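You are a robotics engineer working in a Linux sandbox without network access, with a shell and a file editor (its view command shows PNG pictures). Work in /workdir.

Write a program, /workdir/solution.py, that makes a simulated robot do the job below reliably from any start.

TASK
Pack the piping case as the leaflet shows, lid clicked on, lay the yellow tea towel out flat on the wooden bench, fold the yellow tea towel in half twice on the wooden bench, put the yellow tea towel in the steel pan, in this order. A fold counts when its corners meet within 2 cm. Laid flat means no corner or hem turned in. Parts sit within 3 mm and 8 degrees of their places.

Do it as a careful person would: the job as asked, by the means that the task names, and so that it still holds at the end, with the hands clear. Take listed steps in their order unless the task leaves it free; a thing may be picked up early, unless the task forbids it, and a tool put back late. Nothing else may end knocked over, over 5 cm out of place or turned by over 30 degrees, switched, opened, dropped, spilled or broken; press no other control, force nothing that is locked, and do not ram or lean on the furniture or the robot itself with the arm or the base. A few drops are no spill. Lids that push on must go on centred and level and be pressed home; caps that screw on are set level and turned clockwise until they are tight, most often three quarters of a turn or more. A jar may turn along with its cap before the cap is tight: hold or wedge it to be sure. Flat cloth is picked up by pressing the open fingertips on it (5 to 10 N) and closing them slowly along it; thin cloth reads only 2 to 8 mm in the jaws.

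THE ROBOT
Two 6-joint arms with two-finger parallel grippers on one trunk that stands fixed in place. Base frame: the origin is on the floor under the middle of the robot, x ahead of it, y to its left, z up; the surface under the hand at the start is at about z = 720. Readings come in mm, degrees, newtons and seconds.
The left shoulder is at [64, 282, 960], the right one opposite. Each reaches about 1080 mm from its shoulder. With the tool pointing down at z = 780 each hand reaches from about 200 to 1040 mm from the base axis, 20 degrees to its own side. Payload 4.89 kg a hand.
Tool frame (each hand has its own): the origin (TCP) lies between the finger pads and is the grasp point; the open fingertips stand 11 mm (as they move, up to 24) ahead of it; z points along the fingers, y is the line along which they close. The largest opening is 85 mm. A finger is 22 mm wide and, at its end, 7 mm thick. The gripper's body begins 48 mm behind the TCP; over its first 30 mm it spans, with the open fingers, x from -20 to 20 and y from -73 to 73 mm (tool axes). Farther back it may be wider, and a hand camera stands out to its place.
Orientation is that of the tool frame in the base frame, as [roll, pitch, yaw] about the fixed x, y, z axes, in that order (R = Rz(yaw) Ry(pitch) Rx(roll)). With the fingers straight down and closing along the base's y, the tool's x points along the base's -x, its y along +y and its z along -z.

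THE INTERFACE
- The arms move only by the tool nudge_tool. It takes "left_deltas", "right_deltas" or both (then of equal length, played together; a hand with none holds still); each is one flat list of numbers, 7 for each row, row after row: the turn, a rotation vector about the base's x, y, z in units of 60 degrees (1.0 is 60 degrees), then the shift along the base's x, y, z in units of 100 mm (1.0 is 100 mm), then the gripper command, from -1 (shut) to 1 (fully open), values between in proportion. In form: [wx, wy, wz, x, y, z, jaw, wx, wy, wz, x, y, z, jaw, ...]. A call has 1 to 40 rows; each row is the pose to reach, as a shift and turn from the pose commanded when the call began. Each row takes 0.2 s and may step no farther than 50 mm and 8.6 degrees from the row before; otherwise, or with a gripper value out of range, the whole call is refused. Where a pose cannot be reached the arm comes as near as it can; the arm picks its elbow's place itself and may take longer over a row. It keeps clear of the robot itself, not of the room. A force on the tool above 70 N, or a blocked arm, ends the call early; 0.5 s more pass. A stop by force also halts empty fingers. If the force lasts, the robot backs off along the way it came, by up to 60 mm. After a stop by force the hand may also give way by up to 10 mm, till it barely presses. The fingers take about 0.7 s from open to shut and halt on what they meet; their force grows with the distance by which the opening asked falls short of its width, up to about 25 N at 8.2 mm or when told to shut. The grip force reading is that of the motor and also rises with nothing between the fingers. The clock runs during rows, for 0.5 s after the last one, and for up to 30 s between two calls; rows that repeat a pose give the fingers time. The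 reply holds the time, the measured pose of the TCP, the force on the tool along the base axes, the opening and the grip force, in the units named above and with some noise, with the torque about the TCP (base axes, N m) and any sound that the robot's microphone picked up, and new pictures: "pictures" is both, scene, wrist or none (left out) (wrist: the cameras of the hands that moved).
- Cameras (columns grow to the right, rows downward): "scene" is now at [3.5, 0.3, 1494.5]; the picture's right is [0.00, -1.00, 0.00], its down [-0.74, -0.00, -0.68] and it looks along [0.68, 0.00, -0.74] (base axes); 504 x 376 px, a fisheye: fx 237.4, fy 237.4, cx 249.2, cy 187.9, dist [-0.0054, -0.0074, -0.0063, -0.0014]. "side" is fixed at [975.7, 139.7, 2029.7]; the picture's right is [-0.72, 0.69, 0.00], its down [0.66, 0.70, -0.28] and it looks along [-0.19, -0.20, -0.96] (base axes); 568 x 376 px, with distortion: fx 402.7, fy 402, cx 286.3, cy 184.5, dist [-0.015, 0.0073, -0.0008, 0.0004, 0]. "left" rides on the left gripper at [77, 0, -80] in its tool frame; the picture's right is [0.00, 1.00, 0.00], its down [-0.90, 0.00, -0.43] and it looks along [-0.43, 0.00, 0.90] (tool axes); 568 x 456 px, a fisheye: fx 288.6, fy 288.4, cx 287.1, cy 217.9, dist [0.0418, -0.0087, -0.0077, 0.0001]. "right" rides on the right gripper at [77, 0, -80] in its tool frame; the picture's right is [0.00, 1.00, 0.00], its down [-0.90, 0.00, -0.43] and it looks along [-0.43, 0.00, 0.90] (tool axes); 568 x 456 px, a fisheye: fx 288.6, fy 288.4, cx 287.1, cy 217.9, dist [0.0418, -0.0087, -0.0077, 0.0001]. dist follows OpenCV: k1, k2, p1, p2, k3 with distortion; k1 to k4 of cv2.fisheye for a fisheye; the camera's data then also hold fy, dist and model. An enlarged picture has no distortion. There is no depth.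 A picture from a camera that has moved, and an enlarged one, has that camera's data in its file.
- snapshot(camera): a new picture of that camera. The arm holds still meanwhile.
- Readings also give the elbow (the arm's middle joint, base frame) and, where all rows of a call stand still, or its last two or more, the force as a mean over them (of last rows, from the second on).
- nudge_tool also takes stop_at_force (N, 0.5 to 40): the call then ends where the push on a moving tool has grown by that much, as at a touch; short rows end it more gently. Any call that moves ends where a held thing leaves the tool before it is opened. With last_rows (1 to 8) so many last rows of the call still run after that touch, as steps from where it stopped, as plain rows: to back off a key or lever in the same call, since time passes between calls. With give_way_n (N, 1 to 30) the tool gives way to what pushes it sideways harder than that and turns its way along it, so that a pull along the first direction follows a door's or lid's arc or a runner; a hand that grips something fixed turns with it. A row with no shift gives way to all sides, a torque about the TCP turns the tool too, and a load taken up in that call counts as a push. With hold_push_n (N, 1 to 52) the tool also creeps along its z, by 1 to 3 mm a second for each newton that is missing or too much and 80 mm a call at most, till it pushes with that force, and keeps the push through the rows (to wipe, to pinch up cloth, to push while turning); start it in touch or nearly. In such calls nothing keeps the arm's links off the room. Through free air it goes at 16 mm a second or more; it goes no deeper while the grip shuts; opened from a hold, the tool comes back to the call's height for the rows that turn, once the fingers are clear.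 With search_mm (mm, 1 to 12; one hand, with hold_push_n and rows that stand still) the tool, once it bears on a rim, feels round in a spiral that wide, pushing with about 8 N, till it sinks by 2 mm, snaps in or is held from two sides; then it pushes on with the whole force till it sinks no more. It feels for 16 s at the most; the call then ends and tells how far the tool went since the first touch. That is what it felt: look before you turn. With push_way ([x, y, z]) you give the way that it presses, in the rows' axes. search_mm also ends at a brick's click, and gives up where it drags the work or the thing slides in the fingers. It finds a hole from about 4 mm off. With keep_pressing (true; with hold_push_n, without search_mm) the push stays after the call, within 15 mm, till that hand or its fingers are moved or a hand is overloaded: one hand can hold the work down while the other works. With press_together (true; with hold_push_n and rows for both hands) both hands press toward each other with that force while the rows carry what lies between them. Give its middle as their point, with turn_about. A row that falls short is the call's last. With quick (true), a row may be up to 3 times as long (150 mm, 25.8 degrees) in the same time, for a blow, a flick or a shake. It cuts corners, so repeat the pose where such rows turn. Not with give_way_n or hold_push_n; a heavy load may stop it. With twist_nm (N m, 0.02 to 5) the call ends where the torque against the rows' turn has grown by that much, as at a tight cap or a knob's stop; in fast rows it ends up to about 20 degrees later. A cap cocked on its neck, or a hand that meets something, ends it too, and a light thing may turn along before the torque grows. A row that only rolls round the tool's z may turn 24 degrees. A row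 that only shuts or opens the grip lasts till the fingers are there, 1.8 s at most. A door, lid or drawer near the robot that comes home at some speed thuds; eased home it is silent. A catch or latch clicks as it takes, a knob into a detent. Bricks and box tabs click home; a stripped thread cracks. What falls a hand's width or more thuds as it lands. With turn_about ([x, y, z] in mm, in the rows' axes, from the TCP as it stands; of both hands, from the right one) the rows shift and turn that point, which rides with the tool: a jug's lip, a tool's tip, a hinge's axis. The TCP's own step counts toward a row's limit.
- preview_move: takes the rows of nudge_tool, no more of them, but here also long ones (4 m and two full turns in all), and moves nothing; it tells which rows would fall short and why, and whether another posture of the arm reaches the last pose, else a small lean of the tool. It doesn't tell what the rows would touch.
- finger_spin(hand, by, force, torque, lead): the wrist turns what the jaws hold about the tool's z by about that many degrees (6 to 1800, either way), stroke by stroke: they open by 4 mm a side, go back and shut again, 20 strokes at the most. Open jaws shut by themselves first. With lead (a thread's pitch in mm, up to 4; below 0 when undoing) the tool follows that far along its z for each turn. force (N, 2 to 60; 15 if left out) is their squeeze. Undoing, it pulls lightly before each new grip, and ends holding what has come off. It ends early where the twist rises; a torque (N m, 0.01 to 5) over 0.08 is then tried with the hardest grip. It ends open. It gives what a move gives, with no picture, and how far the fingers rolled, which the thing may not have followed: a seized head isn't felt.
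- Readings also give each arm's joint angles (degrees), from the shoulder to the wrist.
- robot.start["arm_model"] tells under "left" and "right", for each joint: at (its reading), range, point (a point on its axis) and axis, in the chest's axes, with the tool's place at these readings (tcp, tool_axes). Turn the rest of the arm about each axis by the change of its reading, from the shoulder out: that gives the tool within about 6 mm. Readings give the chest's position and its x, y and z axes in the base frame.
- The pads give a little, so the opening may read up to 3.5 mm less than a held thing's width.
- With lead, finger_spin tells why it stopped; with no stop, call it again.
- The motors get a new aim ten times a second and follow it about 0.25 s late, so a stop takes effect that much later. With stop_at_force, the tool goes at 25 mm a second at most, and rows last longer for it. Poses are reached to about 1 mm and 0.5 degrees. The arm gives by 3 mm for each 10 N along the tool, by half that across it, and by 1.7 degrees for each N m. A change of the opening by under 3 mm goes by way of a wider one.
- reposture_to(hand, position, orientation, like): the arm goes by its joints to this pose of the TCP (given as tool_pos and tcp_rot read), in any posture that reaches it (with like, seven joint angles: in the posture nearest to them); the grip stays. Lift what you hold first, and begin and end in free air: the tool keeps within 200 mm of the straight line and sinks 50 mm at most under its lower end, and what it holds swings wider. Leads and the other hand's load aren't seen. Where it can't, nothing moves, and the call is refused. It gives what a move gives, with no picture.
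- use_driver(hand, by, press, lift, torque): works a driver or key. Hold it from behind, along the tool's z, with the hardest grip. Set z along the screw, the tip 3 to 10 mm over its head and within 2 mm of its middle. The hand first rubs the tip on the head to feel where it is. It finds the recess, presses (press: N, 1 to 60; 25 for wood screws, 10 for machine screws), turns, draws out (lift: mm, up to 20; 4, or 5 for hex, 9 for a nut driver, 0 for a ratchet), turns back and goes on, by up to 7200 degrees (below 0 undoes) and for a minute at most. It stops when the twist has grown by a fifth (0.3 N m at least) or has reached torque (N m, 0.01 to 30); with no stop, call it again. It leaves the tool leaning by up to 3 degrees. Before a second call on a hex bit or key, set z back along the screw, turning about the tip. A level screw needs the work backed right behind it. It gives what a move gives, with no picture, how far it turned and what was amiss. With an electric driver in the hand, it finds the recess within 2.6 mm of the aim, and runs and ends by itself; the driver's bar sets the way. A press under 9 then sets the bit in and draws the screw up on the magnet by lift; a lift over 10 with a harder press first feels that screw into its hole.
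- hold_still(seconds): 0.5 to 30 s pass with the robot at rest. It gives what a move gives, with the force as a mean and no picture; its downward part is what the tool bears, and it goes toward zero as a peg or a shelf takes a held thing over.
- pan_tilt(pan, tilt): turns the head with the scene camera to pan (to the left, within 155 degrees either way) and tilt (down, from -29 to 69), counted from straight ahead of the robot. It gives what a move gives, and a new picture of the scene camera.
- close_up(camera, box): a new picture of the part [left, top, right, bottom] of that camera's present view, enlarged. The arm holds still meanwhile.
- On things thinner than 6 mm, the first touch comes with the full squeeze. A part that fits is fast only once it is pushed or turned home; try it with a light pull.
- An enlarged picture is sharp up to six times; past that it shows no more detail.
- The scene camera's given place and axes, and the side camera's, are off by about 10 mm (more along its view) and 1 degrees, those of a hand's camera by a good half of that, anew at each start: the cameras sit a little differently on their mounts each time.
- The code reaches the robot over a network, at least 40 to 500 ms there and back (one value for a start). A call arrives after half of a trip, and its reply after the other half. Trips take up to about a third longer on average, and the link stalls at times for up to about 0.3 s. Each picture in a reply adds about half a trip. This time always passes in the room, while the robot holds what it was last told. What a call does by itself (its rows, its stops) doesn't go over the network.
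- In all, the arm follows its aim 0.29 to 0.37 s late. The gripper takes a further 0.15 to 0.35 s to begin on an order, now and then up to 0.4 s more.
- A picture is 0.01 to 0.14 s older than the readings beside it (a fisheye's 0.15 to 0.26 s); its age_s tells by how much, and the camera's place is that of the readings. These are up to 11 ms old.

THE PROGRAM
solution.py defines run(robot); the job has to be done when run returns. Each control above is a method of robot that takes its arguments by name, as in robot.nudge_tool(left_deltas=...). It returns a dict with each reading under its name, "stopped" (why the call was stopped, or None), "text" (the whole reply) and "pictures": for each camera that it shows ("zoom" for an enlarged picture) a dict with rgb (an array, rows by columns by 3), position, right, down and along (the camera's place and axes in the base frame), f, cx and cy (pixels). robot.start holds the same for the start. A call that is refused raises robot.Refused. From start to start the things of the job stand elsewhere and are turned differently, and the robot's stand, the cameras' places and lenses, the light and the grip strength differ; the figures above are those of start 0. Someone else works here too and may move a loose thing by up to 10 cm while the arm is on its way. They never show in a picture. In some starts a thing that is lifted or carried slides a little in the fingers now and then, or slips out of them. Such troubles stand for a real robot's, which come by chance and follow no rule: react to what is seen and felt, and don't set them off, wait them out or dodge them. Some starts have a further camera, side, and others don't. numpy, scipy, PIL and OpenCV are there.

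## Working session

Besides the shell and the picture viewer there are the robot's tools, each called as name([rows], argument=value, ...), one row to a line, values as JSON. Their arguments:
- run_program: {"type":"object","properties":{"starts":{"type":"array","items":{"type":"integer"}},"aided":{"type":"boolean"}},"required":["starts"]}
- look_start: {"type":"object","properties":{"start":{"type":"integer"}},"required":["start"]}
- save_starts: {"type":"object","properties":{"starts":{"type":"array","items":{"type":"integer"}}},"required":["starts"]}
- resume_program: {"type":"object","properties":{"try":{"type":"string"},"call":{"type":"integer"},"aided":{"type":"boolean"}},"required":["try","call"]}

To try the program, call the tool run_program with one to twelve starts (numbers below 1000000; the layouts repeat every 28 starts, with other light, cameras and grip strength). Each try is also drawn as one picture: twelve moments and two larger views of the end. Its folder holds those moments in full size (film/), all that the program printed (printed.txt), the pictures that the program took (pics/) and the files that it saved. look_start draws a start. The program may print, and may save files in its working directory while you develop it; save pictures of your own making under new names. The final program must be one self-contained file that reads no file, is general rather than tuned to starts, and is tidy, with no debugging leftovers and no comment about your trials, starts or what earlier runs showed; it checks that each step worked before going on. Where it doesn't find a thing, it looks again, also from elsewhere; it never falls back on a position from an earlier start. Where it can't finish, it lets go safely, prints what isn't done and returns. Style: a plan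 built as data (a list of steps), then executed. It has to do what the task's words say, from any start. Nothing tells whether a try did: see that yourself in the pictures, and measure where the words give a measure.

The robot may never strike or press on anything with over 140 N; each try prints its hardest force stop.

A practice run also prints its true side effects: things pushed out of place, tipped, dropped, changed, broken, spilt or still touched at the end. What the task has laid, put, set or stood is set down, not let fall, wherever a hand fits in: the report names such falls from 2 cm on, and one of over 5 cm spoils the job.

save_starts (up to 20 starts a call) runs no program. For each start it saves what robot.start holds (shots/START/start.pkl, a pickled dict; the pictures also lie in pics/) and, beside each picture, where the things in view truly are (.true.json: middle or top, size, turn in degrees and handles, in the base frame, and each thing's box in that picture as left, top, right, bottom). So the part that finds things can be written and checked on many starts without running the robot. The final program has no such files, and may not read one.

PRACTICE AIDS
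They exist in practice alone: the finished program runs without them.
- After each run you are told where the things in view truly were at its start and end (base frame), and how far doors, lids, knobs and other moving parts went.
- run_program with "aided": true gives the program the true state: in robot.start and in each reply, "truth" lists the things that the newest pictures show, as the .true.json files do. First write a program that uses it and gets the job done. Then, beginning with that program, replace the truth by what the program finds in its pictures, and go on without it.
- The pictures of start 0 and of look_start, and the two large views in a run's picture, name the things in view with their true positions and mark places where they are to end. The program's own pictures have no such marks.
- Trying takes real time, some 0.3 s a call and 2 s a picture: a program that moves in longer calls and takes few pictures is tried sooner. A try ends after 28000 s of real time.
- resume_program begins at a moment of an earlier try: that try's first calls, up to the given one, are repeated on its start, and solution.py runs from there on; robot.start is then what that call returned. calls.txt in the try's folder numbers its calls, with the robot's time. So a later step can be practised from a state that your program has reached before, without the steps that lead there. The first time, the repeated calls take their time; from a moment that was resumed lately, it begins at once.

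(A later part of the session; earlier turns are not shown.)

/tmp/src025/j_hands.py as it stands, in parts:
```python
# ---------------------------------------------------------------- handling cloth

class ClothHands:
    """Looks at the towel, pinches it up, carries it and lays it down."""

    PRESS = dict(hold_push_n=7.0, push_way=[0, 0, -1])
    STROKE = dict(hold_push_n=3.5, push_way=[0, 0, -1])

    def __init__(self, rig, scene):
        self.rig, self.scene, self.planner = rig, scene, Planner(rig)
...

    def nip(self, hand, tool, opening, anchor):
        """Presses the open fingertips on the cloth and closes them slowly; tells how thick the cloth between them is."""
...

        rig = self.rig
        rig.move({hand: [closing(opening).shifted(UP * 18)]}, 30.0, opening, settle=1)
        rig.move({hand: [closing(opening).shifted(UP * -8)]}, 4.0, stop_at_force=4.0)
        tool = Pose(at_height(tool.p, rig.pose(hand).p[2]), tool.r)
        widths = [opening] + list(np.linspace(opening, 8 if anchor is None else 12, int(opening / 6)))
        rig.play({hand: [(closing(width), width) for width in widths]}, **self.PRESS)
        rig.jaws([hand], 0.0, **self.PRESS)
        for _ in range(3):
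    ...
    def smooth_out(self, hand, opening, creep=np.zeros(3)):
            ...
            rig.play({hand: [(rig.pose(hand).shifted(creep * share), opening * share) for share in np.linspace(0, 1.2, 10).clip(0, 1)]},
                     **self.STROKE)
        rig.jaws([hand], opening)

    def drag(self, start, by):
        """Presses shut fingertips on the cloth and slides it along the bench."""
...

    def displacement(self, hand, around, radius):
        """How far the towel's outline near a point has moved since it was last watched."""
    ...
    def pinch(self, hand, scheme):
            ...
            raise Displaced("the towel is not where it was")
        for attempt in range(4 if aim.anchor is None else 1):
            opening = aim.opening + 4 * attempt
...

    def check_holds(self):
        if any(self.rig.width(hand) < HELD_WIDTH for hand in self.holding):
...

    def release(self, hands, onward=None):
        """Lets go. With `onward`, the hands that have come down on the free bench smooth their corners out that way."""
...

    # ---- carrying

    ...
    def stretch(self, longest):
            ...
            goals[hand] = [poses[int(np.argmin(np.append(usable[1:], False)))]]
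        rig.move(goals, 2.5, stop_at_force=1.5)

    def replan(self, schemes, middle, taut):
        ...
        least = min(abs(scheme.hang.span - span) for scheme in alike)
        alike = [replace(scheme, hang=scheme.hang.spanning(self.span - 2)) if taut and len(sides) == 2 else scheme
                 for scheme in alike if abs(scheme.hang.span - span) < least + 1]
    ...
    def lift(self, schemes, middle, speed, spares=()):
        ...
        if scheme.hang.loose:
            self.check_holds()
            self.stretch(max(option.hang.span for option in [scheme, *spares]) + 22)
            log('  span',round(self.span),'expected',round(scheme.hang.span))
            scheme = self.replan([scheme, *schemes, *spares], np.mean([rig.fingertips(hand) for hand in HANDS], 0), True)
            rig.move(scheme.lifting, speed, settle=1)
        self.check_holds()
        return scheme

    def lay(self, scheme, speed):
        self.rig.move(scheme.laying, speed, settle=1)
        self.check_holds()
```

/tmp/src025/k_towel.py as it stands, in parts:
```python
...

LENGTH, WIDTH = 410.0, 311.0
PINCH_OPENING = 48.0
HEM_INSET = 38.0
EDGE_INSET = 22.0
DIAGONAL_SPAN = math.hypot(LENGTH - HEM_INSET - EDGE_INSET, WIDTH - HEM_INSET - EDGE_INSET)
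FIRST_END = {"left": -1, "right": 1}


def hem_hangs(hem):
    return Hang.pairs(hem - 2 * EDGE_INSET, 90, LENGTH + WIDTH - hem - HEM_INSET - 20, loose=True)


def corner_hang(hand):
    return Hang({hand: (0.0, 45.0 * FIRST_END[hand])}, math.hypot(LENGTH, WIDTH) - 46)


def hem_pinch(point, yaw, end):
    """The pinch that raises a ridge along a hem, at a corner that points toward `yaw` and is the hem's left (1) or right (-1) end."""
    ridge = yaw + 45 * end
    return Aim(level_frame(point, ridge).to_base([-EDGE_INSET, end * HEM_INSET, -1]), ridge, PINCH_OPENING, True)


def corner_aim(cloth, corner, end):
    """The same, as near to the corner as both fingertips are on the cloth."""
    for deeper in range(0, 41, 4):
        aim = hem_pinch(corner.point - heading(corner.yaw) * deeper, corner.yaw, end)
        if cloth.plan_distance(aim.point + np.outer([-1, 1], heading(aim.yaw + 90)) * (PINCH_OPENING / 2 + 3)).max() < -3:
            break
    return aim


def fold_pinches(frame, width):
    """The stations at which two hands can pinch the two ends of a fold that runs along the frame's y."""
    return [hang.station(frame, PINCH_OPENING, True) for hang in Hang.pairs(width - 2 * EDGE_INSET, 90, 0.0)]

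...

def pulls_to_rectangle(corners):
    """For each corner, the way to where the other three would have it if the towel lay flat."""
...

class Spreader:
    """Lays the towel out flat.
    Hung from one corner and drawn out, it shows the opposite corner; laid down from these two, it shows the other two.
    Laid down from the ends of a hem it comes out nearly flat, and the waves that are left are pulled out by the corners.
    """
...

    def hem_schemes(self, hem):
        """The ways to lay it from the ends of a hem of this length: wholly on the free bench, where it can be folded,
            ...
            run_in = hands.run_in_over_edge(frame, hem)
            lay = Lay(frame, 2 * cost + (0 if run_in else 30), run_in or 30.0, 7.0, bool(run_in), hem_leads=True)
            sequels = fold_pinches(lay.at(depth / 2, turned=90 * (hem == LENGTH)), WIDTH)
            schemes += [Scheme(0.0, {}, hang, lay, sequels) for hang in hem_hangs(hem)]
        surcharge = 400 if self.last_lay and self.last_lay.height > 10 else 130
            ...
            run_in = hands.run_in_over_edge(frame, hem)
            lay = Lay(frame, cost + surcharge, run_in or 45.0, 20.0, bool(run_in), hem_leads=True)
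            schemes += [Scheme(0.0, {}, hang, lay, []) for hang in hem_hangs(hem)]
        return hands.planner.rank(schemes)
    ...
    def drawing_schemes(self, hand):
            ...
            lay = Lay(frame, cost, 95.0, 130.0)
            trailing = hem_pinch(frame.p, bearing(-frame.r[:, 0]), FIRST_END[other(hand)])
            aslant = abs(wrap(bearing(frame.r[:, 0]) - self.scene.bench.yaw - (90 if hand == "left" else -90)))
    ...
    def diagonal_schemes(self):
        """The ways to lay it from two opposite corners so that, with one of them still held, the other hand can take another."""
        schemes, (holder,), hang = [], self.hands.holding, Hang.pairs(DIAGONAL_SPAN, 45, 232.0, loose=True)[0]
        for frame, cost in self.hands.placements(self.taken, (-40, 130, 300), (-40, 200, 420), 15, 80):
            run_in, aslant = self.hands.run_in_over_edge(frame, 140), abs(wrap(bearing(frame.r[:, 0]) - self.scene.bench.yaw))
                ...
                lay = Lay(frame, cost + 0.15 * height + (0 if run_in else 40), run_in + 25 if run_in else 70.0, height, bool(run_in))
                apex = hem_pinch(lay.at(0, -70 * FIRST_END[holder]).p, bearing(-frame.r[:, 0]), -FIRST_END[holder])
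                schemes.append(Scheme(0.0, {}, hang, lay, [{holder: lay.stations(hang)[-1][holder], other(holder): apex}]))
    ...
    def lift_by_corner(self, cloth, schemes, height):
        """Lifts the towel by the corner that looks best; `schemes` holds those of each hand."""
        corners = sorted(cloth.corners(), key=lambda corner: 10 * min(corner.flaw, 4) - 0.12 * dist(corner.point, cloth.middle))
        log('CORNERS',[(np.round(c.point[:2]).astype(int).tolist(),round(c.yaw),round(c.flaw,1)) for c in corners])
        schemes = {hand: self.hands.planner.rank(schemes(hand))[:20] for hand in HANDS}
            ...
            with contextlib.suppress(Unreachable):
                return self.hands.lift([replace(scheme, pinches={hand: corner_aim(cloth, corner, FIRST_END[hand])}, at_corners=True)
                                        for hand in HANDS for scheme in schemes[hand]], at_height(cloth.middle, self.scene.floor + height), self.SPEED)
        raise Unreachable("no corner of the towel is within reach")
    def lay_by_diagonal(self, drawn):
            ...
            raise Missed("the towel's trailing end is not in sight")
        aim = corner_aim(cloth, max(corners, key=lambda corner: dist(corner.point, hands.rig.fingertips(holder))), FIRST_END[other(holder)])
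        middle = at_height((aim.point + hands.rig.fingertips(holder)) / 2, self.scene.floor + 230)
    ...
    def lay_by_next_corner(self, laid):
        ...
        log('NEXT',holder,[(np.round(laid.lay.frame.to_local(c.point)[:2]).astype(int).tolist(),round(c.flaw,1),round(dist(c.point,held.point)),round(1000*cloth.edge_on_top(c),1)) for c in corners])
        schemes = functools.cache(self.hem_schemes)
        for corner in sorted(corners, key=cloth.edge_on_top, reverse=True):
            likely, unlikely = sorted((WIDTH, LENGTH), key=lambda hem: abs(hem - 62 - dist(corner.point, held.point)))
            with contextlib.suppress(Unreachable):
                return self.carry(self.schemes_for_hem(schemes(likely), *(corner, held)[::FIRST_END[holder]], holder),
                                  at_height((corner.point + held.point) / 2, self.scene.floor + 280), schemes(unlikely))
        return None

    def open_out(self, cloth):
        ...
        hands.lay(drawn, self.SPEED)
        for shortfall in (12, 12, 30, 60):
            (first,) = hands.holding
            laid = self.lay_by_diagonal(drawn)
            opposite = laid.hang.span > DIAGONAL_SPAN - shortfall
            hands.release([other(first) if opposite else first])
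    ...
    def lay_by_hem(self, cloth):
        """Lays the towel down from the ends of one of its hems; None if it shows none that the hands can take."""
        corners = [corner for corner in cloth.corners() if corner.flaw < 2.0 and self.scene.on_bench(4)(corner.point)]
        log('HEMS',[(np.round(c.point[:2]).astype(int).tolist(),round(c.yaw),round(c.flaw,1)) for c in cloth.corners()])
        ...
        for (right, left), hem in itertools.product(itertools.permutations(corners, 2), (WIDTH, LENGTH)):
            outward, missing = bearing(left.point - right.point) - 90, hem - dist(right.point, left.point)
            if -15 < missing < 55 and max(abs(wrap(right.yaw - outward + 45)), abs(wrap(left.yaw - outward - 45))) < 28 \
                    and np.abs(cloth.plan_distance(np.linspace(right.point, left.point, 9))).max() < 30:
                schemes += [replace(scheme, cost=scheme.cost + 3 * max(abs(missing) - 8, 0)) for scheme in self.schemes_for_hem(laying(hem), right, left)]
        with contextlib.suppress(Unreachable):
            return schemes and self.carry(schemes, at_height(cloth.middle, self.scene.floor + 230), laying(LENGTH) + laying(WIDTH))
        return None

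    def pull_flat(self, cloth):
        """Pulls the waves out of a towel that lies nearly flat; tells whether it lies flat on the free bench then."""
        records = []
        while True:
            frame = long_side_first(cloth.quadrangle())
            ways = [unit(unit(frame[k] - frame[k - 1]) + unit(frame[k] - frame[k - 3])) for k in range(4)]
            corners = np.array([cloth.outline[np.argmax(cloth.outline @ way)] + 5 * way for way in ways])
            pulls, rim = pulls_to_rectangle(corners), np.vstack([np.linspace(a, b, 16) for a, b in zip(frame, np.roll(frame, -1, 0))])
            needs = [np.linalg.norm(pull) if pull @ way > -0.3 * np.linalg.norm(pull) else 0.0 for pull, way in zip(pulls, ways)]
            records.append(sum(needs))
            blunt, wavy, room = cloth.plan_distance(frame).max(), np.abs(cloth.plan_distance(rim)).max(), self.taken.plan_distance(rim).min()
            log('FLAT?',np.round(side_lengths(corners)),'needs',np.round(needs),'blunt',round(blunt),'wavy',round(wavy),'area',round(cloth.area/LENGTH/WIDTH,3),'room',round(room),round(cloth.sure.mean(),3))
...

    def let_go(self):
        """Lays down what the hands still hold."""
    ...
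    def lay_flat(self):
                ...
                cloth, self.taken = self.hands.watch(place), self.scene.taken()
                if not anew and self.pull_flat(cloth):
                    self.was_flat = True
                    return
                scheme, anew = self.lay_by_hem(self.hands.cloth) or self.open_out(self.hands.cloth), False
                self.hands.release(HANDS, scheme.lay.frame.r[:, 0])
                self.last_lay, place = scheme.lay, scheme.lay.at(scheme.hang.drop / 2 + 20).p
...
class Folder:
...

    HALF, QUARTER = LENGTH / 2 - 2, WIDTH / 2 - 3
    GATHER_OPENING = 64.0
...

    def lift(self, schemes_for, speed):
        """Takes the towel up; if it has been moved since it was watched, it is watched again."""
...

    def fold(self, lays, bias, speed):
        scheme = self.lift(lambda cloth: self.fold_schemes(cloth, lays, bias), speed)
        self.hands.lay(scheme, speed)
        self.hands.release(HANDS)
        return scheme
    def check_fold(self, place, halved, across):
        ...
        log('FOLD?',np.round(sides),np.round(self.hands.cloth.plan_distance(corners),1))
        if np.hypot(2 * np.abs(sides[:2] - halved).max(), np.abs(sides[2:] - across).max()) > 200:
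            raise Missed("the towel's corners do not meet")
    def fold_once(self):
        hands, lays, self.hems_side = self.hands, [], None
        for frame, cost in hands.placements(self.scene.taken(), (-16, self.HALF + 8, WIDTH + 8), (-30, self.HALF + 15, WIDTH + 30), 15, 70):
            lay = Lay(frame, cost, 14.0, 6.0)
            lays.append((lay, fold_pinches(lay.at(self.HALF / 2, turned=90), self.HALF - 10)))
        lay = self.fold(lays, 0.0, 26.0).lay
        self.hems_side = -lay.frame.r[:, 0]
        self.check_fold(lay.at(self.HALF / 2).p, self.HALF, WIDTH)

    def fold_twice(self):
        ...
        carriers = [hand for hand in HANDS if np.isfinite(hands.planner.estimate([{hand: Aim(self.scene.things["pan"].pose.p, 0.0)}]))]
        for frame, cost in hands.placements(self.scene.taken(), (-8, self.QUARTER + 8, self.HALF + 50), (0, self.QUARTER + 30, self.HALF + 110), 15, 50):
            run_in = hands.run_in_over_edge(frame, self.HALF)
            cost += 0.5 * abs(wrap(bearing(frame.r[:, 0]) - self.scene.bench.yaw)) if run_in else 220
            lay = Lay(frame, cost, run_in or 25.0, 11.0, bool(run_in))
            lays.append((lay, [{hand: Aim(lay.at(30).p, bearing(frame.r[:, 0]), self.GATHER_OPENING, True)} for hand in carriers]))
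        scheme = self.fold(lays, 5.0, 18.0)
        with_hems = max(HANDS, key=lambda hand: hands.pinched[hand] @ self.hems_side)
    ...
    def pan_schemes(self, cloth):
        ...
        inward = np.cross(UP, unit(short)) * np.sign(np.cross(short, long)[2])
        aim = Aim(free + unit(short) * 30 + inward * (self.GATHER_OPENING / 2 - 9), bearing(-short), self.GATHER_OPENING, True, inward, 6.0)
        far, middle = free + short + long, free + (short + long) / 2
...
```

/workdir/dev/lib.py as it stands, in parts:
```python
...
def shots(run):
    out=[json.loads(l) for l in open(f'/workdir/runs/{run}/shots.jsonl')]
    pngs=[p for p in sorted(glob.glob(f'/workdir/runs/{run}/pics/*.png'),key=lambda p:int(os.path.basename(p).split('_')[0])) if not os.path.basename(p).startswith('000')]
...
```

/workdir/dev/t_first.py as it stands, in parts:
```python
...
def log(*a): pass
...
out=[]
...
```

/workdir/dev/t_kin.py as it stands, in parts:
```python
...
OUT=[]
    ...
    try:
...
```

```bash
cd /workdir && cat > /tmp/e2.py <<'EOF'
exec(open('dev/ed.py').read())
P='src/j_hands.py'
sub(P,'''    PRESS = dict(hold_push_n=7.0, push_way=[0, 0, -1])
    STROKE = dict(hold_push_n=3.5, push_way=[0, 0, -1])

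''','',
'''# ---------------------------------------------------------------- handling cloth
''','''# ---------------------------------------------------------------- handling cloth

def pressing(force):
    return dict(hold_push_n=force, push_way=[0, 0, -1])

''',
'def nip(self, hand, tool, opening, anchor):','def nip(self, hand, tool, opening, anchor, force):',
'''for width in widths]}, **self.PRESS)
        rig.jaws([hand], 0.0, **self.PRESS)''','''for width in widths]}, **pressing(force))
        rig.jaws([hand], 0.0, **pressing(force))''',
'''                     **self.STROKE)
        rig.jaws([hand], opening)''','''                     **pressing(3.5))
        rig.jaws([hand], opening)''')
between(P,'    def drag(self','    def displacement(','')
between(P,'        for attempt in range(4 if aim.anchor','    def check_holds','''        (least, most), harder, deeper = aim.thickness, 0, 0
        for attempts_left in range(3 if aim.anchor is None else 0, -1, -1):
            opening, width = aim.opening + 4 * harder, 0.0
            with contextlib.suppress(Dropped):
                force = min(7 + 1.4 * (harder + (least > HELD_WIDTH and aim.anchor is None)), 10)
                width = self.nip(hand, tool.shifted(heading(aim.yaw) * -deeper), opening, aim.anchor, force)
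                log('  PINCH',hand,3-attempts_left if aim.anchor is None else 0,width,rig.squeeze(hand),harder)
            if width > (least if attempts_left or aim.anchor is not None else HELD_WIDTH) and (width < most or attempts_left < 2):
                self.holding[hand], self.pinched[hand] = scheme.flips[hand], aim.point
                return
            harder, deeper = harder + (1 if width < most else -1), deeper + 4 * (width < HELD_WIDTH)
            if rig.width(hand) > HELD_WIDTH and aim.anchor is None:
                self.smooth_out(hand, opening)
            rig.jaws([hand], rig.width(hand) + 8, wait=1)
            rig.shift(hand, UP * 25, speed=15.0)
        rig.rise([hand], self.scene.floor + 110)
        raise Missed("the fingers do not get hold of the towel")

''')
between(P,'    def release(self','    # ---- carrying','''    def smooth_corner(self, hand, onward):
        """Lets go of a corner that has come down on the free bench, and strokes it out."""
        rig = self.rig
        aim = Aim.of(rig.pose(hand), self.holding[hand])
        for creep in np.outer([1, 0.6, 0], onward * V['creep'] + heading(aim.yaw) * 5) if aim.point[2] < self.scene.floor + 22 else ():
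            ends = [rig.pose(hand).shifted(creep)]
            if self.scene.taken().plan_distance(aim.point + creep + onward * 26) > 0 and rig.arms[hand].fits(ends)[0] \\
                    and rig.clearance(hand, ends, RELEASE_OPENING, ignore=Planner.IGNORED)[0] > 4:
                log('  SMOOTH',hand,round(np.linalg.norm(creep)))
                return self.smooth_out(hand, RELEASE_OPENING, creep)

    def release(self, hands, lay=None):
        """Lets go, in the way that this lay calls for."""
        rig = self.rig
        for hand in hands if lay and lay.hem_leads else ():
            self.smooth_corner(hand, lay.frame.r[:, 0])
        rig.jaws(hands, lay.opening if lay else RELEASE_OPENING, over=3, wait=1)
        self.holding = {hand: flip for hand, flip in self.holding.items() if hand not in hands}
        if lay and lay.lean:
            with contextlib.suppress(OutOfReach):
                rig.move({hand: [rig.pose(hand).advanced(-28)] for hand in hands}, 8.0)
        rig.rise(hands, max(self.scene.floor + 120, *(rig.pose(hand).p[2] + 30 for hand in hands)))

''')
sub(P,'''        rig.move(goals, 2.5, stop_at_force=1.5)
''','''        rig.move(goals, 2.5, stop_at_force=V['taut'])

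    def shake(self):
        """Shakes the hanging cloth, so that its folds fall out."""
        rig, hands = self.rig, list(self.holding)
        jolts = [UP * by for by in (0, 45, -45, 45, -45, 45, -45, 0, 0, 0, 0, 0)]
        tracks = {hand: [rig.pose(hand).shifted(jolt) for jolt in jolts] for hand in hands}
        if all(rig.arms[hand].fits(tracks[hand]).all() for hand in hands):
            rig.play({hand: [(pose, 0.0) for pose in tracks[hand]] for hand in hands}, quick=True)
            log('PEEK','shaken')
''',
'''            self.check_holds()
            self.stretch(max(option.hang.span for option in [scheme, *spares]) + 22)
            log('  span',round(self.span),'expected',round(scheme.hang.span))
''','''            self.check_holds()
            log('PEEK','hanging')
            if V['shake']:
                self.shake()
            self.stretch(max(option.hang.span for option in [scheme, *spares]) + 34)
            log('  span',round(self.span),'expected',round(scheme.hang.span))
            log('PEEK','taut')
''',
'''        rig = self.rig
        scheme = self.planner.choose(schemes, middle, self.holding)
''','''        rig = self.rig
        log('VARY')
        scheme = self.planner.choose(schemes, middle, self.holding)
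''',
'''        self.rig.move(scheme.laying, speed, settle=1)
''','''        self.rig.move(scheme.laying, speed, settle=1)
        log('PEEK','laid' if len(self.holding)==2 and scheme.lay.height<40 else '')
''',
'hang=scheme.hang.spanning(self.span - 2)','hang=scheme.hang.spanning(self.span - V["ease"] * scheme.hang.loose - 2)')
EOF
python /tmp/e2.py; cat > dev/t_flat.py <<'EOF'
"""flatness measures of all watch pictures with lies_open>=0.8"""
import sys,glob
def log(*a): pass
exec(open('/workdir/dev/lib.py').read())
rows=[]
for run in sorted(sum([glob.glob(f'/workdir/runs/{r}_start*') for r in sys.argv[1:]],[])):
    run=run.split('/')[-1]
    if not os.path.isdir('/workdir/runs/'+run): continue
    rig=mkrig(run); last=None
    for d in shots(run):
        t=d['truth'].get('yellow tea towel')
        if d['tag']!='watch' or not t or t['lies_open']<0.9 or t['top_z']>760: continue
        v=mkview(rig,d); C=np.array(t['own_corners']); sh=Sheet.around(at_height(C.mean(0),722),(640,640),2.0); c=Cloth.find([v],sh)
        if c is None or c.sure.mean()<0.99: continue
        q=long_side_first(c.quadrangle()); rim=np.vstack([np.linspace(a,b,16) for a,b in zip(q,np.roll(q,-1,0))]); D=cdist(C,C)
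        ts=np.round([D[0,1],D[3,2],D[0,3],D[1,2]]).astype(int)
        if last is not None and np.abs(ts-last).max()<4: continue
        last=ts
        rows.append((t['lies_open'],f"{run[4:].replace('start','')}:{d['n']} o{t['lies_open']} z{t['top_z']:.0f} T{ts} cz{int(C[:,2].max())} S{np.round(side_lengths(q)).astype(int)} dd{abs(dist(q[0],q[2])-dist(q[1],q[3])):.0f} b{c.plan_distance(q).max():.0f} w{np.abs(c.plan_distance(rim)).max():.0f} a{c.area/LENGTH/WIDTH:.3f}"))
for r in sorted(rows,reverse=True)[:34]: print(r[1])
EOF
python dev/build.py rec >/dev/null; grep -n "def mkrig" -A12 dev/lib.py | head -30; python dev/t_flat.py 024 025
```

```text
23:def mkrig(run): return Rig(Fake(int(run.split('start')[1])))
24-def mkview(rig,d):
25-    rig.reading=d['reading']; p=dict(d['pic']); p['rgb']=bgr(cv2.imread(d['png'])); return rig.view_of(d['camera'],p)
93:452 o0.93 z742 T[380 348 313 296] cz723 S[394 315 369 310] dd21 b14 w14 a0.934
93:444 o0.93 z741 T[384 341 315 291] cz721 S[400 312 361 313] dd13 b14 w14 a0.933
93:362 o0.92 z734 T[346 341 314 297] cz722 S[380 309 369 311] dd8 b10 w10 a0.912
62:277 o0.92 z741 T[397 397 295 289] cz741 S[396 314 378 311] dd9 b18 w18 a0.951
93:330 o0.91 z734 T[340 346 312 298] cz723 S[373 308 375 310] dd15 b10 w10 a0.908
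93:314 o0.9 z741 T[343 351 316 295] cz722 S[377 303 374 316] dd4 b7 w7 a0.914
```

```bash
cd /workdir && cat > /tmp/e3.py <<'EOF'
exec(open('dev/ed.py').read())
P='src/k_towel.py'
between(P,'LENGTH, WIDTH = 410.0','def fold_pinches','''LENGTH, WIDTH = 410.0, 311.0
DIAGONAL = math.hypot(LENGTH, WIDTH)
PINCH_OPENING = 48.0
HEM_INSET, EDGE_INSET, TIP_INSET = 38.0, 22.0, 37.0
ONE_LAYER = (HELD_WIDTH, 3.4)


def hem_hangs(hem, holder=None):
    """The ways in which the towel can hang from a hem; a `holder` has its corner by the tip."""
    return [replace(hang, holds={hand: (left, ridge / 2 if hand == holder else ridge) for hand, (left, ridge) in hang.holds.items()})
            for hang in Hang.pairs(hem - 2 * EDGE_INSET - 15 * bool(holder), 90, LENGTH + WIDTH - hem - HEM_INSET - 12, loose=True)]


def corner_hang(hand):
    return Hang({hand: (0.0, 0.0)}, DIAGONAL - TIP_INSET)


def corner_pinch(point, yaw, end=0):
    """The pinch at a corner that points toward `yaw`. Its ridge runs out to the corner's tip, or else
    along the hem of which the corner is the left (1) or the right (-1) end."""
    ridge, inset = yaw + 45 * end, EDGE_INSET if end else TIP_INSET
    return Aim(level_frame(point, ridge).to_base([-inset, end * HEM_INSET, -1]), ridge, PINCH_OPENING, True, thickness=ONE_LAYER)


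def corner_aim(cloth, corner, end=0):
    """The same, as near to the corner as both fingertips are on the cloth."""
    for deeper in range(0, 41, 4):
        aim = corner_pinch(corner.point - heading(corner.yaw) * deeper, corner.yaw, end)
        if cloth.plan_distance(aim.point + np.outer([-1, 1], heading(aim.yaw + 90)) * (PINCH_OPENING / 2 + 3)).max() < -2:
            break
    return aim


''')
between(P,'def pulls_to_rectangle','class Spreader','')
sub(P,'''    Laid down from the ends of a hem it comes out nearly flat, and the waves that are left are pulled out by the corners.''',
'''    Laid down from the ends of a hem it comes out nearly flat, and laid down once more from the other hem, quite flat.''',
'def hem_schemes(self, hem):','def hem_schemes(self, hem, holder=None):',
'''            lay = Lay(frame, 2 * cost + (0 if run_in else 30), run_in or 30.0, 7.0, bool(run_in), hem_leads=True)''',
'''            lay = Lay(frame, 2 * cost + (0 if run_in else 30), run_in or 55.0, 7.0, bool(run_in), hem_leads=True)''',
'''            schemes += [Scheme(0.0, {}, hang, lay, sequels) for hang in hem_hangs(hem)]''',
'''            schemes += [Scheme(0.0, {}, hang, lay, sequels) for hang in hem_hangs(hem, holder)]''',
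'''            lay = Lay(frame, cost + surcharge, run_in or 45.0, 20.0, bool(run_in), hem_leads=True)
            schemes += [Scheme(0.0, {}, hang, lay, []) for hang in hem_hangs(hem)]''',
'''            lay = Lay(frame, cost + surcharge, run_in or 55.0, 20.0, bool(run_in), hem_leads=True)
            schemes += [Scheme(0.0, {}, hang, lay, []) for hang in hem_hangs(hem, holder)]''',
'trailing = hem_pinch(frame.p, bearing(-frame.r[:, 0]), FIRST_END[other(hand)])','trailing = corner_pinch(frame.p, bearing(-frame.r[:, 0]))',
'''        schemes, (holder,), hang = [], self.hands.holding, Hang.pairs(DIAGONAL_SPAN, 45, 232.0, loose=True)[0]
''','''        schemes, (holder,), hang = [], self.hands.holding, Hang.pairs(DIAGONAL - 2 * TIP_INSET, 90, 232.0, loose=True)[0]
        side = np.sign(hang.holds[holder][0])
''',
'apex = hem_pinch(lay.at(0, -70 * FIRST_END[holder]).p, bearing(-frame.r[:, 0]), -FIRST_END[holder])',
'apex = corner_pinch(lay.at(0, 70 * side).p, bearing(-frame.r[:, 0]), side)',
'''        corners = sorted(cloth.corners(), key=lambda corner: 10 * min(corner.flaw, 4) - 0.12 * dist(corner.point, cloth.middle))
''','''        corners = sorted(cloth.corners(), key=lambda corner: 5 * min(corner.flaw, 4) - dist(corner.point, cloth.middle))
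''',
'''                return self.hands.lift([replace(scheme, pinches={hand: corner_aim(cloth, corner, FIRST_END[hand])}, at_corners=True)
                                        for hand in HANDS for scheme in schemes[hand]], at_height(cloth.middle, self.scene.floor + height), self.SPEED)''',
'''                return self.hands.lift([replace(scheme, pinches={hand: corner_aim(cloth, corner)}, at_corners=True) for hand in HANDS
                                        for scheme in schemes[hand]], at_height(cloth.middle, self.scene.floor + height), self.SPEED)''',
'''hands.rig.fingertips(holder))), FIRST_END[other(holder)])''','''hands.rig.fingertips(holder))))''',
'''        schemes = functools.cache(self.hem_schemes)
        for corner in sorted(corners, key=cloth.edge_on_top, reverse=True):
            likely, unlikely = sorted((WIDTH, LENGTH), key=lambda hem: abs(hem - 62 - dist(corner.point, held.point)))
            with contextlib.suppress(Unreachable):
                return self.carry(self.schemes_for_hem(schemes(likely), *(corner, held)[::FIRST_END[holder]], holder),
                                  at_height((corner.point + held.point) / 2, self.scene.floor + 280), schemes(unlikely))
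''','''        schemes = functools.cache(functools.partial(self.hem_schemes, holder=holder))
        for corner in sorted(corners, key=cloth.edge_on_top, reverse=True):
            likely, unlikely = sorted((WIDTH, LENGTH), key=lambda hem: abs(hem - 36 - dist(corner.point, held.point)))
            ends = (held, corner) if laid.hang.holds[holder][0] > 0 else (corner, held)
            with contextlib.suppress(Unreachable):
                return self.carry(self.schemes_for_hem(schemes(likely), *ends, holder),
                                  at_height((corner.point + held.point) / 2, self.scene.floor + 280), schemes(unlikely))
''',
'''        for shortfall in (12, 12, 30, 60):''','''        for shortfall in (25, 25, 45, 70):''',
'opposite = laid.hang.span > DIAGONAL_SPAN - shortfall','opposite = laid.hang.span > DIAGONAL - 2 * TIP_INSET - shortfall')
between(P,'''            outward, missing = bearing(left.point - right.point) - 90, hem''','    def let_go(self)','''            outward, missing = bearing(left.point - right.point) - 90, hem - dist(right.point, left.point)
            if -18 < missing < 55 and max(abs(wrap(right.yaw - outward + 45)), abs(wrap(left.yaw - outward - 45))) < 28 \\
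                    and np.abs(cloth.plan_distance(np.linspace(right.point, left.point, 9))).max() < 30:
                held_last = 1 + heading(outward) @ self.last_lay.frame.r[:, 0] if self.last_lay else 0.0
                schemes += [replace(scheme, cost=scheme.cost + 5 * max(missing - 4, 0) + 70 * held_last)
                            for scheme in self.schemes_for_hem(laying(hem), right, left)]
        with contextlib.suppress(Unreachable):
            return schemes and self.carry(schemes, at_height(cloth.middle, self.scene.floor + 230), laying(LENGTH) + laying(WIDTH))
        return None

    def lies_flat(self, cloth):
        """Whether the towel's outline is that of the whole towel, with straight sides and sharp corners, on the free bench."""
        corners = long_side_first(cloth.quadrangle())
        rim = np.vstack([np.linspace(a, b, 16) for a, b in zip(corners, np.roll(corners, -1, 0))])
        missing, wavy = np.array([LENGTH, WIDTH] * 2) + 8 - side_lengths(corners), np.abs(cloth.plan_distance(rim)).max()
        log('FLAT?',np.round(side_lengths(corners)),'needs',np.round(missing),'blunt',round(cloth.plan_distance(corners).max()),'wavy',round(wavy),'area',round(cloth.area/LENGTH/WIDTH,3),'room',round(self.taken.plan_distance(rim).min()),round(cloth.sure.mean(),3))
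        return np.abs(missing).max() < 11 and wavy < 12 and self.taken.plan_distance(rim).min() > -15

''')
sub(P,'if not anew and self.pull_flat(cloth):','if not anew and self.lies_flat(cloth):',
'self.hands.release(HANDS, scheme.lay.frame.r[:, 0])','self.hands.release(HANDS, scheme.lay)',
'''                scheme, anew = self.lay_by_hem(self.hands.cloth) or self.open_out(self.hands.cloth), False''',
'''                scheme, anew = self.lay_by_hem(cloth) or self.open_out(cloth), False''',
'''        corners = [corner for corner in cloth.corners() if corner.flaw < 2.0 and self.scene.on_bench(4)(corner.point)]''',
'''        corners = [corner for corner in cloth.corners() if corner.flaw < 2.0 and self.scene.on_bench(-10)(corner.point)]''')
between(P,'    HALF, QUARTER = ','    def lift(self, schemes_for','''    HALF, QUARTER = LENGTH / 2 + 5, WIDTH / 2 + 5
    GATHER_OPENING = 64.0

    def __init__(self, hands):
        self.hands, self.scene = hands, hands.scene
        self.hems_side = self.corners_side = None

    def fold_schemes(self, cloth, lays):
        """The ways to fold the towel across its longer sides; `lays` pairs each lay with its sequels.
        Loose layers are pinched farther from their edge, and have to be thick enough in the fingers."""
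        corners, layered, schemes = long_side_first(cloth.quadrangle()), self.hems_side is not None, []
        ends = np.array([corners[:2].mean(0), corners[2:].mean(0)])
        ends += [way * (EDGE_INSET + 10 * (layered and way @ self.hems_side < 0)) for way in map(unit, ends[::-1] - ends)]
        drop = side_lengths(corners)[::2].sum() / 4 - 14
        for yaw in bearing(ends[0] - ends[1]) + np.array([90, -90]):
            frame = level_frame(ends.mean(0) - UP, yaw)
            for hang, (lay, sequels) in itertools.product(Hang.pairs(dist(*ends), 90, drop), lays):
                swing = abs(wrap(bearing(lay.frame.r[:, 0]) - yaw))
                pinches = {hand: replace(aim, thickness=TWO_LAYERS) if layered and (aim.point - frame.p) @ self.hems_side > 0 else aim
                           for hand, aim in hang.station(frame, PINCH_OPENING, True).items()}
                if swing < 130:
                    schemes.append(Scheme(0.25 * swing + 0.04 * dist(lay.frame.p, frame.p), pinches, hang, lay, sequels))
        return schemes, ends.mean(0) + UP * (drop + 35)

''')
sub(P,'ONE_LAYER = (HELD_WIDTH, 3.4)','ONE_LAYER, TWO_LAYERS, FOUR_LAYERS = (HELD_WIDTH, 3.4), (2.85, FULL_OPENING), (6.0, FULL_OPENING)',
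'''    def fold(self, lays, bias, speed):
        scheme = self.lift(lambda cloth: self.fold_schemes(cloth, lays, bias), speed)
        self.hands.lay(scheme, speed)
        self.hands.release(HANDS)''','''    def fold(self, lays, speed):
        scheme = self.lift(lambda cloth: self.fold_schemes(cloth, lays), speed)
        self.hands.lay(scheme, speed)
        self.hands.release(HANDS, scheme.lay)''',
'lay = Lay(frame, cost, 14.0, 6.0)','lay = Lay(frame, cost, 30.0, 6.0, lean=V["lean1"])',
'self.fold(lays, 0.0, 26.0)','self.fold(lays, 26.0)',
'lay = Lay(frame, cost, run_in or 25.0, 11.0, bool(run_in))','lay = Lay(frame, cost, run_in or 30.0, 9.0, bool(run_in), lean=V["lean2"])',
'self.fold(lays, 5.0, 18.0)','self.fold(lays, 18.0)',
'True, inward, 6.0)','True, inward, FOUR_LAYERS)',
'np.abs(sides[2:] - across).max()) > 200:','np.abs(sides[2:] - across).max()) > 50:',
'self.HALF, WIDTH)\n','self.HALF, WIDTH + 7)\n',
'(-16, self.HALF + 8, WIDTH + 8), (-30, self.HALF + 15, WIDTH + 30)','(-20, self.HALF, WIDTH + 8), (-35, self.HALF + 10, WIDTH + 30)',
'(-8, self.QUARTER + 8, self.HALF + 50), (0, self.QUARTER + 30, self.HALF + 110)','(-8, self.QUARTER, self.HALF + 44), (0, self.QUARTER + 22, self.HALF + 104)',
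'self.HALF - 10)))','self.HALF - 12)))')
EOF
python /tmp/e3.py; grep -n "def on_bench" -A4 src/g_survey.py; grep -n "def pack_tip" -B2 -A32 src/h_case.py; grep -n "def close" -A25 src/h_case.py | head -60
```

```text
75:    def on_bench(self, margin):
76-        return lambda points: self.bench.plan_distance(points) < -margin
77-
78-    def support(self, xy):
79-        """The name of what a small thing at this place lies on."""
320-            rig.shift(hand, rise, speed=20.0)
321-
322:    def pack_tip(self, wanted):
323-        self.failed_grips, self.barred_grips = [], []
324-        for attempt in range(10):
325-            colour, carry, held = wanted, None, None
326-            try:
327-                if attempt and colour not in self.things and self.is_on_peg(colour):
328-                    return self.note_packed(colour)
329-                self.locate_tip(colour)
330-                carry = self.plan(colour)
331-                if carry is None:
332-                    colour, carry = self.plan_clearing(wanted)
333-                log('PLAN',colour,carry.hand,round(carry.cost),np.round(carry.grip.r[:,2],2),carry.spot,carry.lean)
334-                held = self.pick(colour, carry)
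335-                if carry.spot is None:
336-                    return self.put_on_peg(colour, carry.hand, held)
337-                self.set_down(colour, carry, held)
338-            except (Missed, Dropped, Blocked) as trouble:
339-                log('MISSED',repr(trouble))
340-                if carry and isinstance(trouble, Blocked):
341-                    self.barred_grips.append(carry.grip.r)
342-                if carry:
343-                    self.back_off(colour, carry, held)
344-                if isinstance(trouble, (Displaced, Blocked)):
345-                    self.scene.look_again()
346-        raise Failed(f"the {wanted} tip is not on its peg")
347-
348-
349-class Closer:
350-    """Clicks the lid on to the case."""
351-
352-    LIFT, SEAT_DEPTH = 60.0, 8.0
353-
354-    def __init__(self, rig, scene):
478:    def close(self):
479-        rig, scene = self.rig, self.scene
480-        for _ in range(5):
481-            hand = held = trouble = None
482-            try:
483-                view = rig.look_at(scene.case.p, 200.0)
484-                if not view or not scene.check_case(view):
485-                    raise Displaced("the case is not where it was")
486-                top = self.locate_lid()
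487-                hand, grip, width, way = self.plan(top)
488-                log('LIDPLAN',hand,np.round(grip.r[:,2],2),width,way)
489-                held = self.pick(hand, top, grip, width)
490-                held = self.carry_over(hand, held, way)
491-                self.press_on(hand, held, way)
492-            except (Missed, Dropped, Blocked) as error:
493-                trouble = error
494-                log('MISSED',repr(trouble))
495-                if held is not None:
496-                    self.put_back(hand, top, held)
497-            if hand and rig.pose(hand).p[2] < scene.floor + 170:
498-                rig.jaws([hand], width + 20, wait=2)
499-                rig.shift(hand, UP * 45, speed=20.0, settle=1)
500-            if trouble is None:
501-                for name in (*PEGS, *COLOURS):
502-                    del self.things[name]
503-                scene.is_closed = True
```

```bash
cd /workdir && sed -i 's/self.scene.on_bench(-10)(corner.point)/self.scene.on_bench(0)(corner.point)/' src/k_towel.py && cat > exp/cloth.py <<'EOF'
import os,re,random
START=int(re.search(r'start(\d+)',os.getcwd()).group(1)) if 'start' in os.getcwd() else 0
CAP=2900; AGAIN=1700; SKIP=True
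V=dict(back=0,creep=36,taut=1.5,ease=0,shake=0,lean1=50*(START%2),lean2=50)
G={}; RND=random.Random(START)
class TimeUp(BaseException): pass
_log=log
def tlog(robot,what):
    t=robot.truth.get('yellow tea towel')
    if t:
        C=np.array(t['own_corners']); D=cdist(C,C)
        _log('TRUTH',what,'open',t['lies_open'],'top',t['top_z'],'corners',C.astype(int).tolist(),'d01,32,03,12,02,13',np.round([D[0,1],D[3,2],D[0,3],D[1,2],D[0,2],D[1,3]]).astype(int).tolist())
def peek(what):
    rig=G['rig']; robot=rig.robot; robot.tag=what; robot.truth.pop('yellow tea towel',None)
    tips=np.array([rig.fingertips(h) for h in HANDS]); mid=tips.mean(0)
    try:
        if what!='laid':
            if 'head' not in G: G['head']=rig.look('scene')
            c=G['head'].project(mid-UP*140); r=min(237*330/np.linalg.norm(mid-UP*140-[0,0,1494]),150); c=np.clip(c,r,np.array([503,375])-r)
            robot.close_up(camera='scene',box=[int(c[0]-r),int(c[1]-r),int(c[0]+r),int(c[1]+r)])
        if what in('taut','laid'):
            for h in HANDS: robot.snapshot(camera=h)
    except robot.Refused as e: _log('peek refused',e)
    tlog(robot,what); _log('  tips',tips.astype(int).tolist()); robot.tag=''
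def log(*a):
    if a[0]=='VARY':
        V.update(back=RND.random()<.5,creep=RND.choice([36,14]),taut=RND.choice([1.5,4.5]),shake=RND.random()<.5); V['ease']=4*(V['taut']>2)
        return _log('VARY',f"b{int(V['back'])} c{V['creep']} t{V['taut']} s{int(V['shake'])}")
    if a[0]=='PEEK': return G and a[1] and peek(a[1])
    _log(*a)
_run=run
def run(robot):
    import traceback
    robot=Rec(robot); ow=ClothHands.watch; ol=Rig.look; op=Packer.pack_tip; of=Folder.put_in_pan
    def watch(self,place=None):
        G['rig']=self.rig; robot.tag='watch'; c=ow(self,place); tlog(robot,'watch'); robot.tag=''; return c
    def look(self,camera):
        if time.time()-robot.t0>CAP: raise TimeUp()
        return ol(self,camera)
    def pack_tip(self,colour):
        t=self.things.get(colour)
        if SKIP and t is not None and self.scene.bench.pose.to_local(t.pose.p)[1]>235: return
        op(self,colour)
    def put_in_pan(self):
        if time.time()-robot.t0<AGAIN: raise Missed('once more, for practice')
        of(self)
    ClothHands.watch=watch; Rig.look=look; Packer.pack_tip=pack_tip; Folder.put_in_pan=put_in_pan
    try: _run(robot)
    except TimeUp: log('TIMEUP'); print('TIMEUP')
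    except Exception: log(traceback.format_exc()); print('CRASH')
_exec=execute
def execute(plan,let_go,restarts=6):
    left=_exec(plan,let_go,restarts)
    return left[:1]+_exec(plan[-4:],let_go,restarts) if 4<len(left)<len(plan) else left
EOF
python - <<'EOF'
exec(open('/workdir/dev/ed.py').read())
sub('/workdir/dev/t_kin.py',"VARIANT=int('-B' in sys.argv)","V=dict(back=int('-B' in sys.argv),creep=36,taut=1.5,ease=0,shake=0,lean1=50,lean2=50)",
"rb.span=432 if l>440 else (366 if H.span>300 else 267)","rb.span=448 if l>460 else (375 if H.span>300 else 275)",
"elif d==253","elif d==261",
"P=[rect(0,410 if s.lay.height<10 else 300,311)]","P=[rect(0,418 if s.lay.height<10 else 300,318)]",
"P=[rect(0,311 if s.lay.height<10 else 230,410)]","P=[rect(0,318 if s.lay.height<10 else 230,418)]",
"P=[rect(0,d+1,311 if d>180 else 205)]","P=[rect(0,d+15,318 if d>180 else 210)]",
"max(w,7.)","max(w,{0:2.4,1:4.,2:9.}[s.layers])",
"s.minclear=999","s.minclear=999; s.layers=0",
"log('==',f.__name__); f()","log('==',f.__name__); rb.layers={'fold_twice':1,'put_in_pan':2}.get(f.__name__,0); f()")
EOF
python dev/build.py rec cloth; python dev/lint.py; python dev/t_kin.py 0 -v | cut -c1-250; grep -n "def is_empty" -A2 src/d_rig.py; sed -n 500,506p src/h_case.py; grep -n "def check_case" -A14 src/g_survey.py
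```

```text
2992 lines
unused box_around
== lay_flat
FLAT? [168. 165. 216. 216.] needs [250. 154. 202. 103.] blunt 28 wavy 28 area 0.266 room 33 1.0
HEMS [([853, -94], -17, 4.3), ([874, 32], 36, 0.2), ([749, 52], 91, 4.0)]
CORNERS [([874, 32], 36, 0.2), ([749, 52], 91, 4.0), ([853, -94], -17, 4.3)]
VARY
  plan 40 40 8 [128, 51, 136, 48] 1
SCHEME 48 {'right': ([844, 10, 721], 36)} [102. 112.] -90  130.0 0 {'r': [0, 0, 0, 0, 0, 0, 12, 12, 12, 0, 0, 0, 0, 0, 0]}
  PINCH right 0 2.4 25.0 0
PEEK 
ENDS [([-2, 0], 0.3)]
VARY
  plan 194 135 9 [49, 51, 56] 2
SCHEME 49 {'left': ([575, -13, 721], 90)} [46.  8.] 0 edge 120.0 441 {'r': [0, 0, 0, 0, 0, 0, 0, 0, 0, 0, 0], 'l': [0, 0, 0, 0, 0, 0, 0, 0, 0, 0, 0]}
  PINCH left 0 2.4 25.0 0
PEEK hanging
  span 445 expected 441
PEEK taut
PEEK 
NEXT right [([-2, 69], 0.2, 349, np.float64(0.0)), ([-2, -70], 0.3, 245, np.float64(6.0))]
VARY
  plan 60 60 8 [167, 162, 180] 1
SCHEME 162 {'left': ([558, -134, 721], -217)} [430.  -8.] -180  7.0 252 {'r': [0, 0, 0, 0, 12, 24, 24, 24, 12, 0, 0, 0, 0], 'l': [0, 0, 0, 0, 24, 48, 48, 36, 24, 12, 0, 0, 0]}
  PINCH left 0 2.4 25.0 0
PEEK hanging
  span 271 expected 252
PEEK taut
PEEK laid
  SMOOTH left 36
  SMOOTH right 40
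FLAT? [420. 320. 420. 320.] needs [-2. -1. -2. -1.] blunt 4 wavy 4 area 1.054 room 13 1.0
== fold_once
VARY
  plan 426 349 6 [80, 82, 84, 84, 86] 3
SCHEME 80 {'right': ([694, -236, 721], -90), 'left': ([694, 40, 721], -270)} [246.   8.] -180  6.0 276 {'l': [0, 0, 0, 12, 24, 50, 50, 50, 50, 50, 50], 'r': [0, 0, 0, 12, 24, 50, 50, 50, 50, 50, 50]}
  PINCH right 0 2.4 25.0 0
  PINCH left 0 2.4 25.0 0
PEEK laid
FOLD? [212. 212. 320. 320.] [ 4.2  3.4 -0.6  3.4]
== fold_twice
VARY
  plan 1634 1267 4 [141, 137, 142, 143, 142] 3
SCHEME 137 {'left': ([688, -82, 721], 0), 'right': ([530, -82, 721], -180)} [22. 32.] 0 edge 9.0 158 {'l': [10, 12, 12, 12, 12, 12, 24, 36, 50, 50, 50, 50, 50], 'r': [10, 12, 12, 12, 0, 0, 12, 24, 50, 50, 50, 50, 50]}
  PINCH left 0 4.0 25.0 0
  PINCH right 0 4.0 25.0 0
PEEK laid
FOLD? [164. 164. 212. 212.] [ 4.2  3.4 -0.6  3.4]
== put_in_pan
VARY
  plan 4 4 3 [10, 12, 170, 162] 0
SCHEME 10 {'right': ([524, 25, 722], 180)} [ 104. -411.] 49  12.0 0 {'r': [0, 0, 0, 0, 0, 0, 0, 0, 0, 0, 0, 0, 0]}
  PINCH right 0 9.0 25.0 0
PEEK 
PAN? [[76.0, -101.0], [76.0, 100.0], [-76.0, 100.0], [-76.0, -100.0]]
0 OK cpu26 move251 gap31 clear20 costs ['48', '49', '162', '80', '137', '10'] []
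236:    def is_empty(self, hand):
237-        return self.opening[hand] > 5
238-
            if trouble is None:
                for name in (*PEGS, *COLOURS):
                    del self.things[name]
                scene.is_closed = True
                return scene.set_lid(self.seats()[way])
            scene.look_again()
        raise Failed("the lid is not on the case")
211:    def check_case(self, view, update=True):
212-        """Measures the case anew in a close picture; False if it is not there any more."""
213-        fit = self.fit_case(self.without([view], *PEGS, *self.packed, margin=0.8))
214-        log('  casefit',np.round(fit.values-[*self.case.p[:2],self.things["case"].yaw],1),round(fit.agreement,2),round(fit.coverage,2))
215-        if update and fit.agreement > 0.6 and fit.coverage > 0.12:
216-            self.set_case(fit.values)
217-        return fit.agreement > 0.55
218-
219-    def name_pegs(self, views):
220-        colours = [colour_at(views, self.case.to_base(peg + circle(13.0))) for peg in PEG_PLACES]
221-        if None in colours:
222-            return False
223-        names = list(COLOURS)
224-        rows, columns = linear_sum_assignment([[colour_mismatch(colour, COLOURS[name]) for name in names] for colour in colours])
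225-        self.pegs = {names[column]: int(row) for row, column in zip(rows, columns)}
```

```bash
cd /workdir && timeout 560 dev/kinall.sh 1 2 3 4 5 6 7 8 9 10 11 12 13 14 15 16 17 18 19 20 21 23 24 25
```

```text
1 OK cpu28 move243 gap26 clear12 costs [61 89 159 122 107 11] [!! unreachable row right [  7.  80.  11.  51.  77. -84.]]
2 OK cpu26 move301 gap28 clear12 costs [58 202 317 154 249 268 10] []
3 OK cpu25 move242 gap25 clear20 costs [86 56 196 82 145 11] [!! unreachable row right [10. 81. 12. 45. 71. 97.]]
4 OK cpu30 move291 gap8 clear13 costs [34 51 218 56 95 190 4] []
5 OK cpu24 move251 gap35 clear4 costs [35 42 143 68 73 11] [!! unreachable row left [ 10.  84.   7.  43.  70. -83.] !! unreachable row left [ 10.  86.   0.  38.  70. -83.]]
6 OK cpu29 move249 gap15 clear13 costs [5 62 118 95 136 9] []
7 OK cpu39 move349 gap14 clear8 costs [34 52 168 16 39 70 131 100 119 28] ["TROUBLE Blocked(there is no way to lay the towel down)" !! unreachable row right [  21.   82.   11.   46.  109. -106.]]
8 OK cpu30 move293 gap22 clear18 costs [63 51 232 41 86 183 11] []
9 OK cpu31 move253 gap34 clear12 costs [47 136 196 121 157 64] []
10 OK cpu28 move243 gap18 clear20 costs [47 49 198 80 149 10] []
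11 OK cpu40 move240 gap18 clear1 costs [15 53 148 75 56 9] [!! unreachable row right [ 31.  84.  12.  64. 131.  43.] !! unreachable row right [ 32.  88.   0.  56. 130.  44.]]
12 OK cpu36 move252 gap25 clear8 costs [107 56 140 94 144 9] [!! unreachable row right [10. 81. 12. 45. 71. 97.]]
13 OK cpu44 move246 gap20 clear7 costs [33 49 133 78 63 10] []
14 OK cpu37 move253 gap25 clear8 costs [68 56 140 91 145 8] [!! unreachable row right [10. 81. 12. 45. 71. 97.]]
15 OK cpu44 move246 gap54 clear6 costs [53 32 86 84 56 11] []
16 OK cpu35 move248 gap37 clear2 costs [76 36 175 104 112 14] [!! unreachable row right [  7.  80.  12.  52.  77. -84.]]
17 OK cpu36 move252 gap30 clear13 costs [76 68 88 84 138 11] []
18 OK cpu38 move240 gap16 clear20 costs [31 53 195 81 154 13] [!! unreachable row right [ 3. 82. 11. 44. 76. 92.] !! unreachable row right [ 2. 86.  0. 37. 76. 92.]]
19 OK cpu39 move244 gap28 clear12 costs [24 24 109 107 62 9] [!! unreachable row left [ 18.  81.  13.  45.  76. -78.] !! unreachable row left [ 18.  86.   0.  38.  76. -78.]]
20 OK cpu33 move249 gap19 clear16 costs [37 49 114 81 173 13] []
21 OK cpu30 move245 gap31 clear7 costs [30 81 189 151 247 72] []
23 OK cpu32 move240 gap26 clear19 costs [60 49 144 136 112 10] [!! unreachable row right [  7.  81.  10.  51.  77. -84.] !! unreachable row right [  7.  83.   3.  46.  77. -84.]]
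24 OK cpu37 move248 gap36 clear-4 costs [52 26 149 72 73 9] [!! unreachable row left [ 10.  84.   7.  43.  70. -83.] !! unreachable row left [ 10.  86.   0.  38.  70. -83.]]
25 OK cpu41 move255 gap34 clear12 costs [27 55 93 88 136 9] []
```

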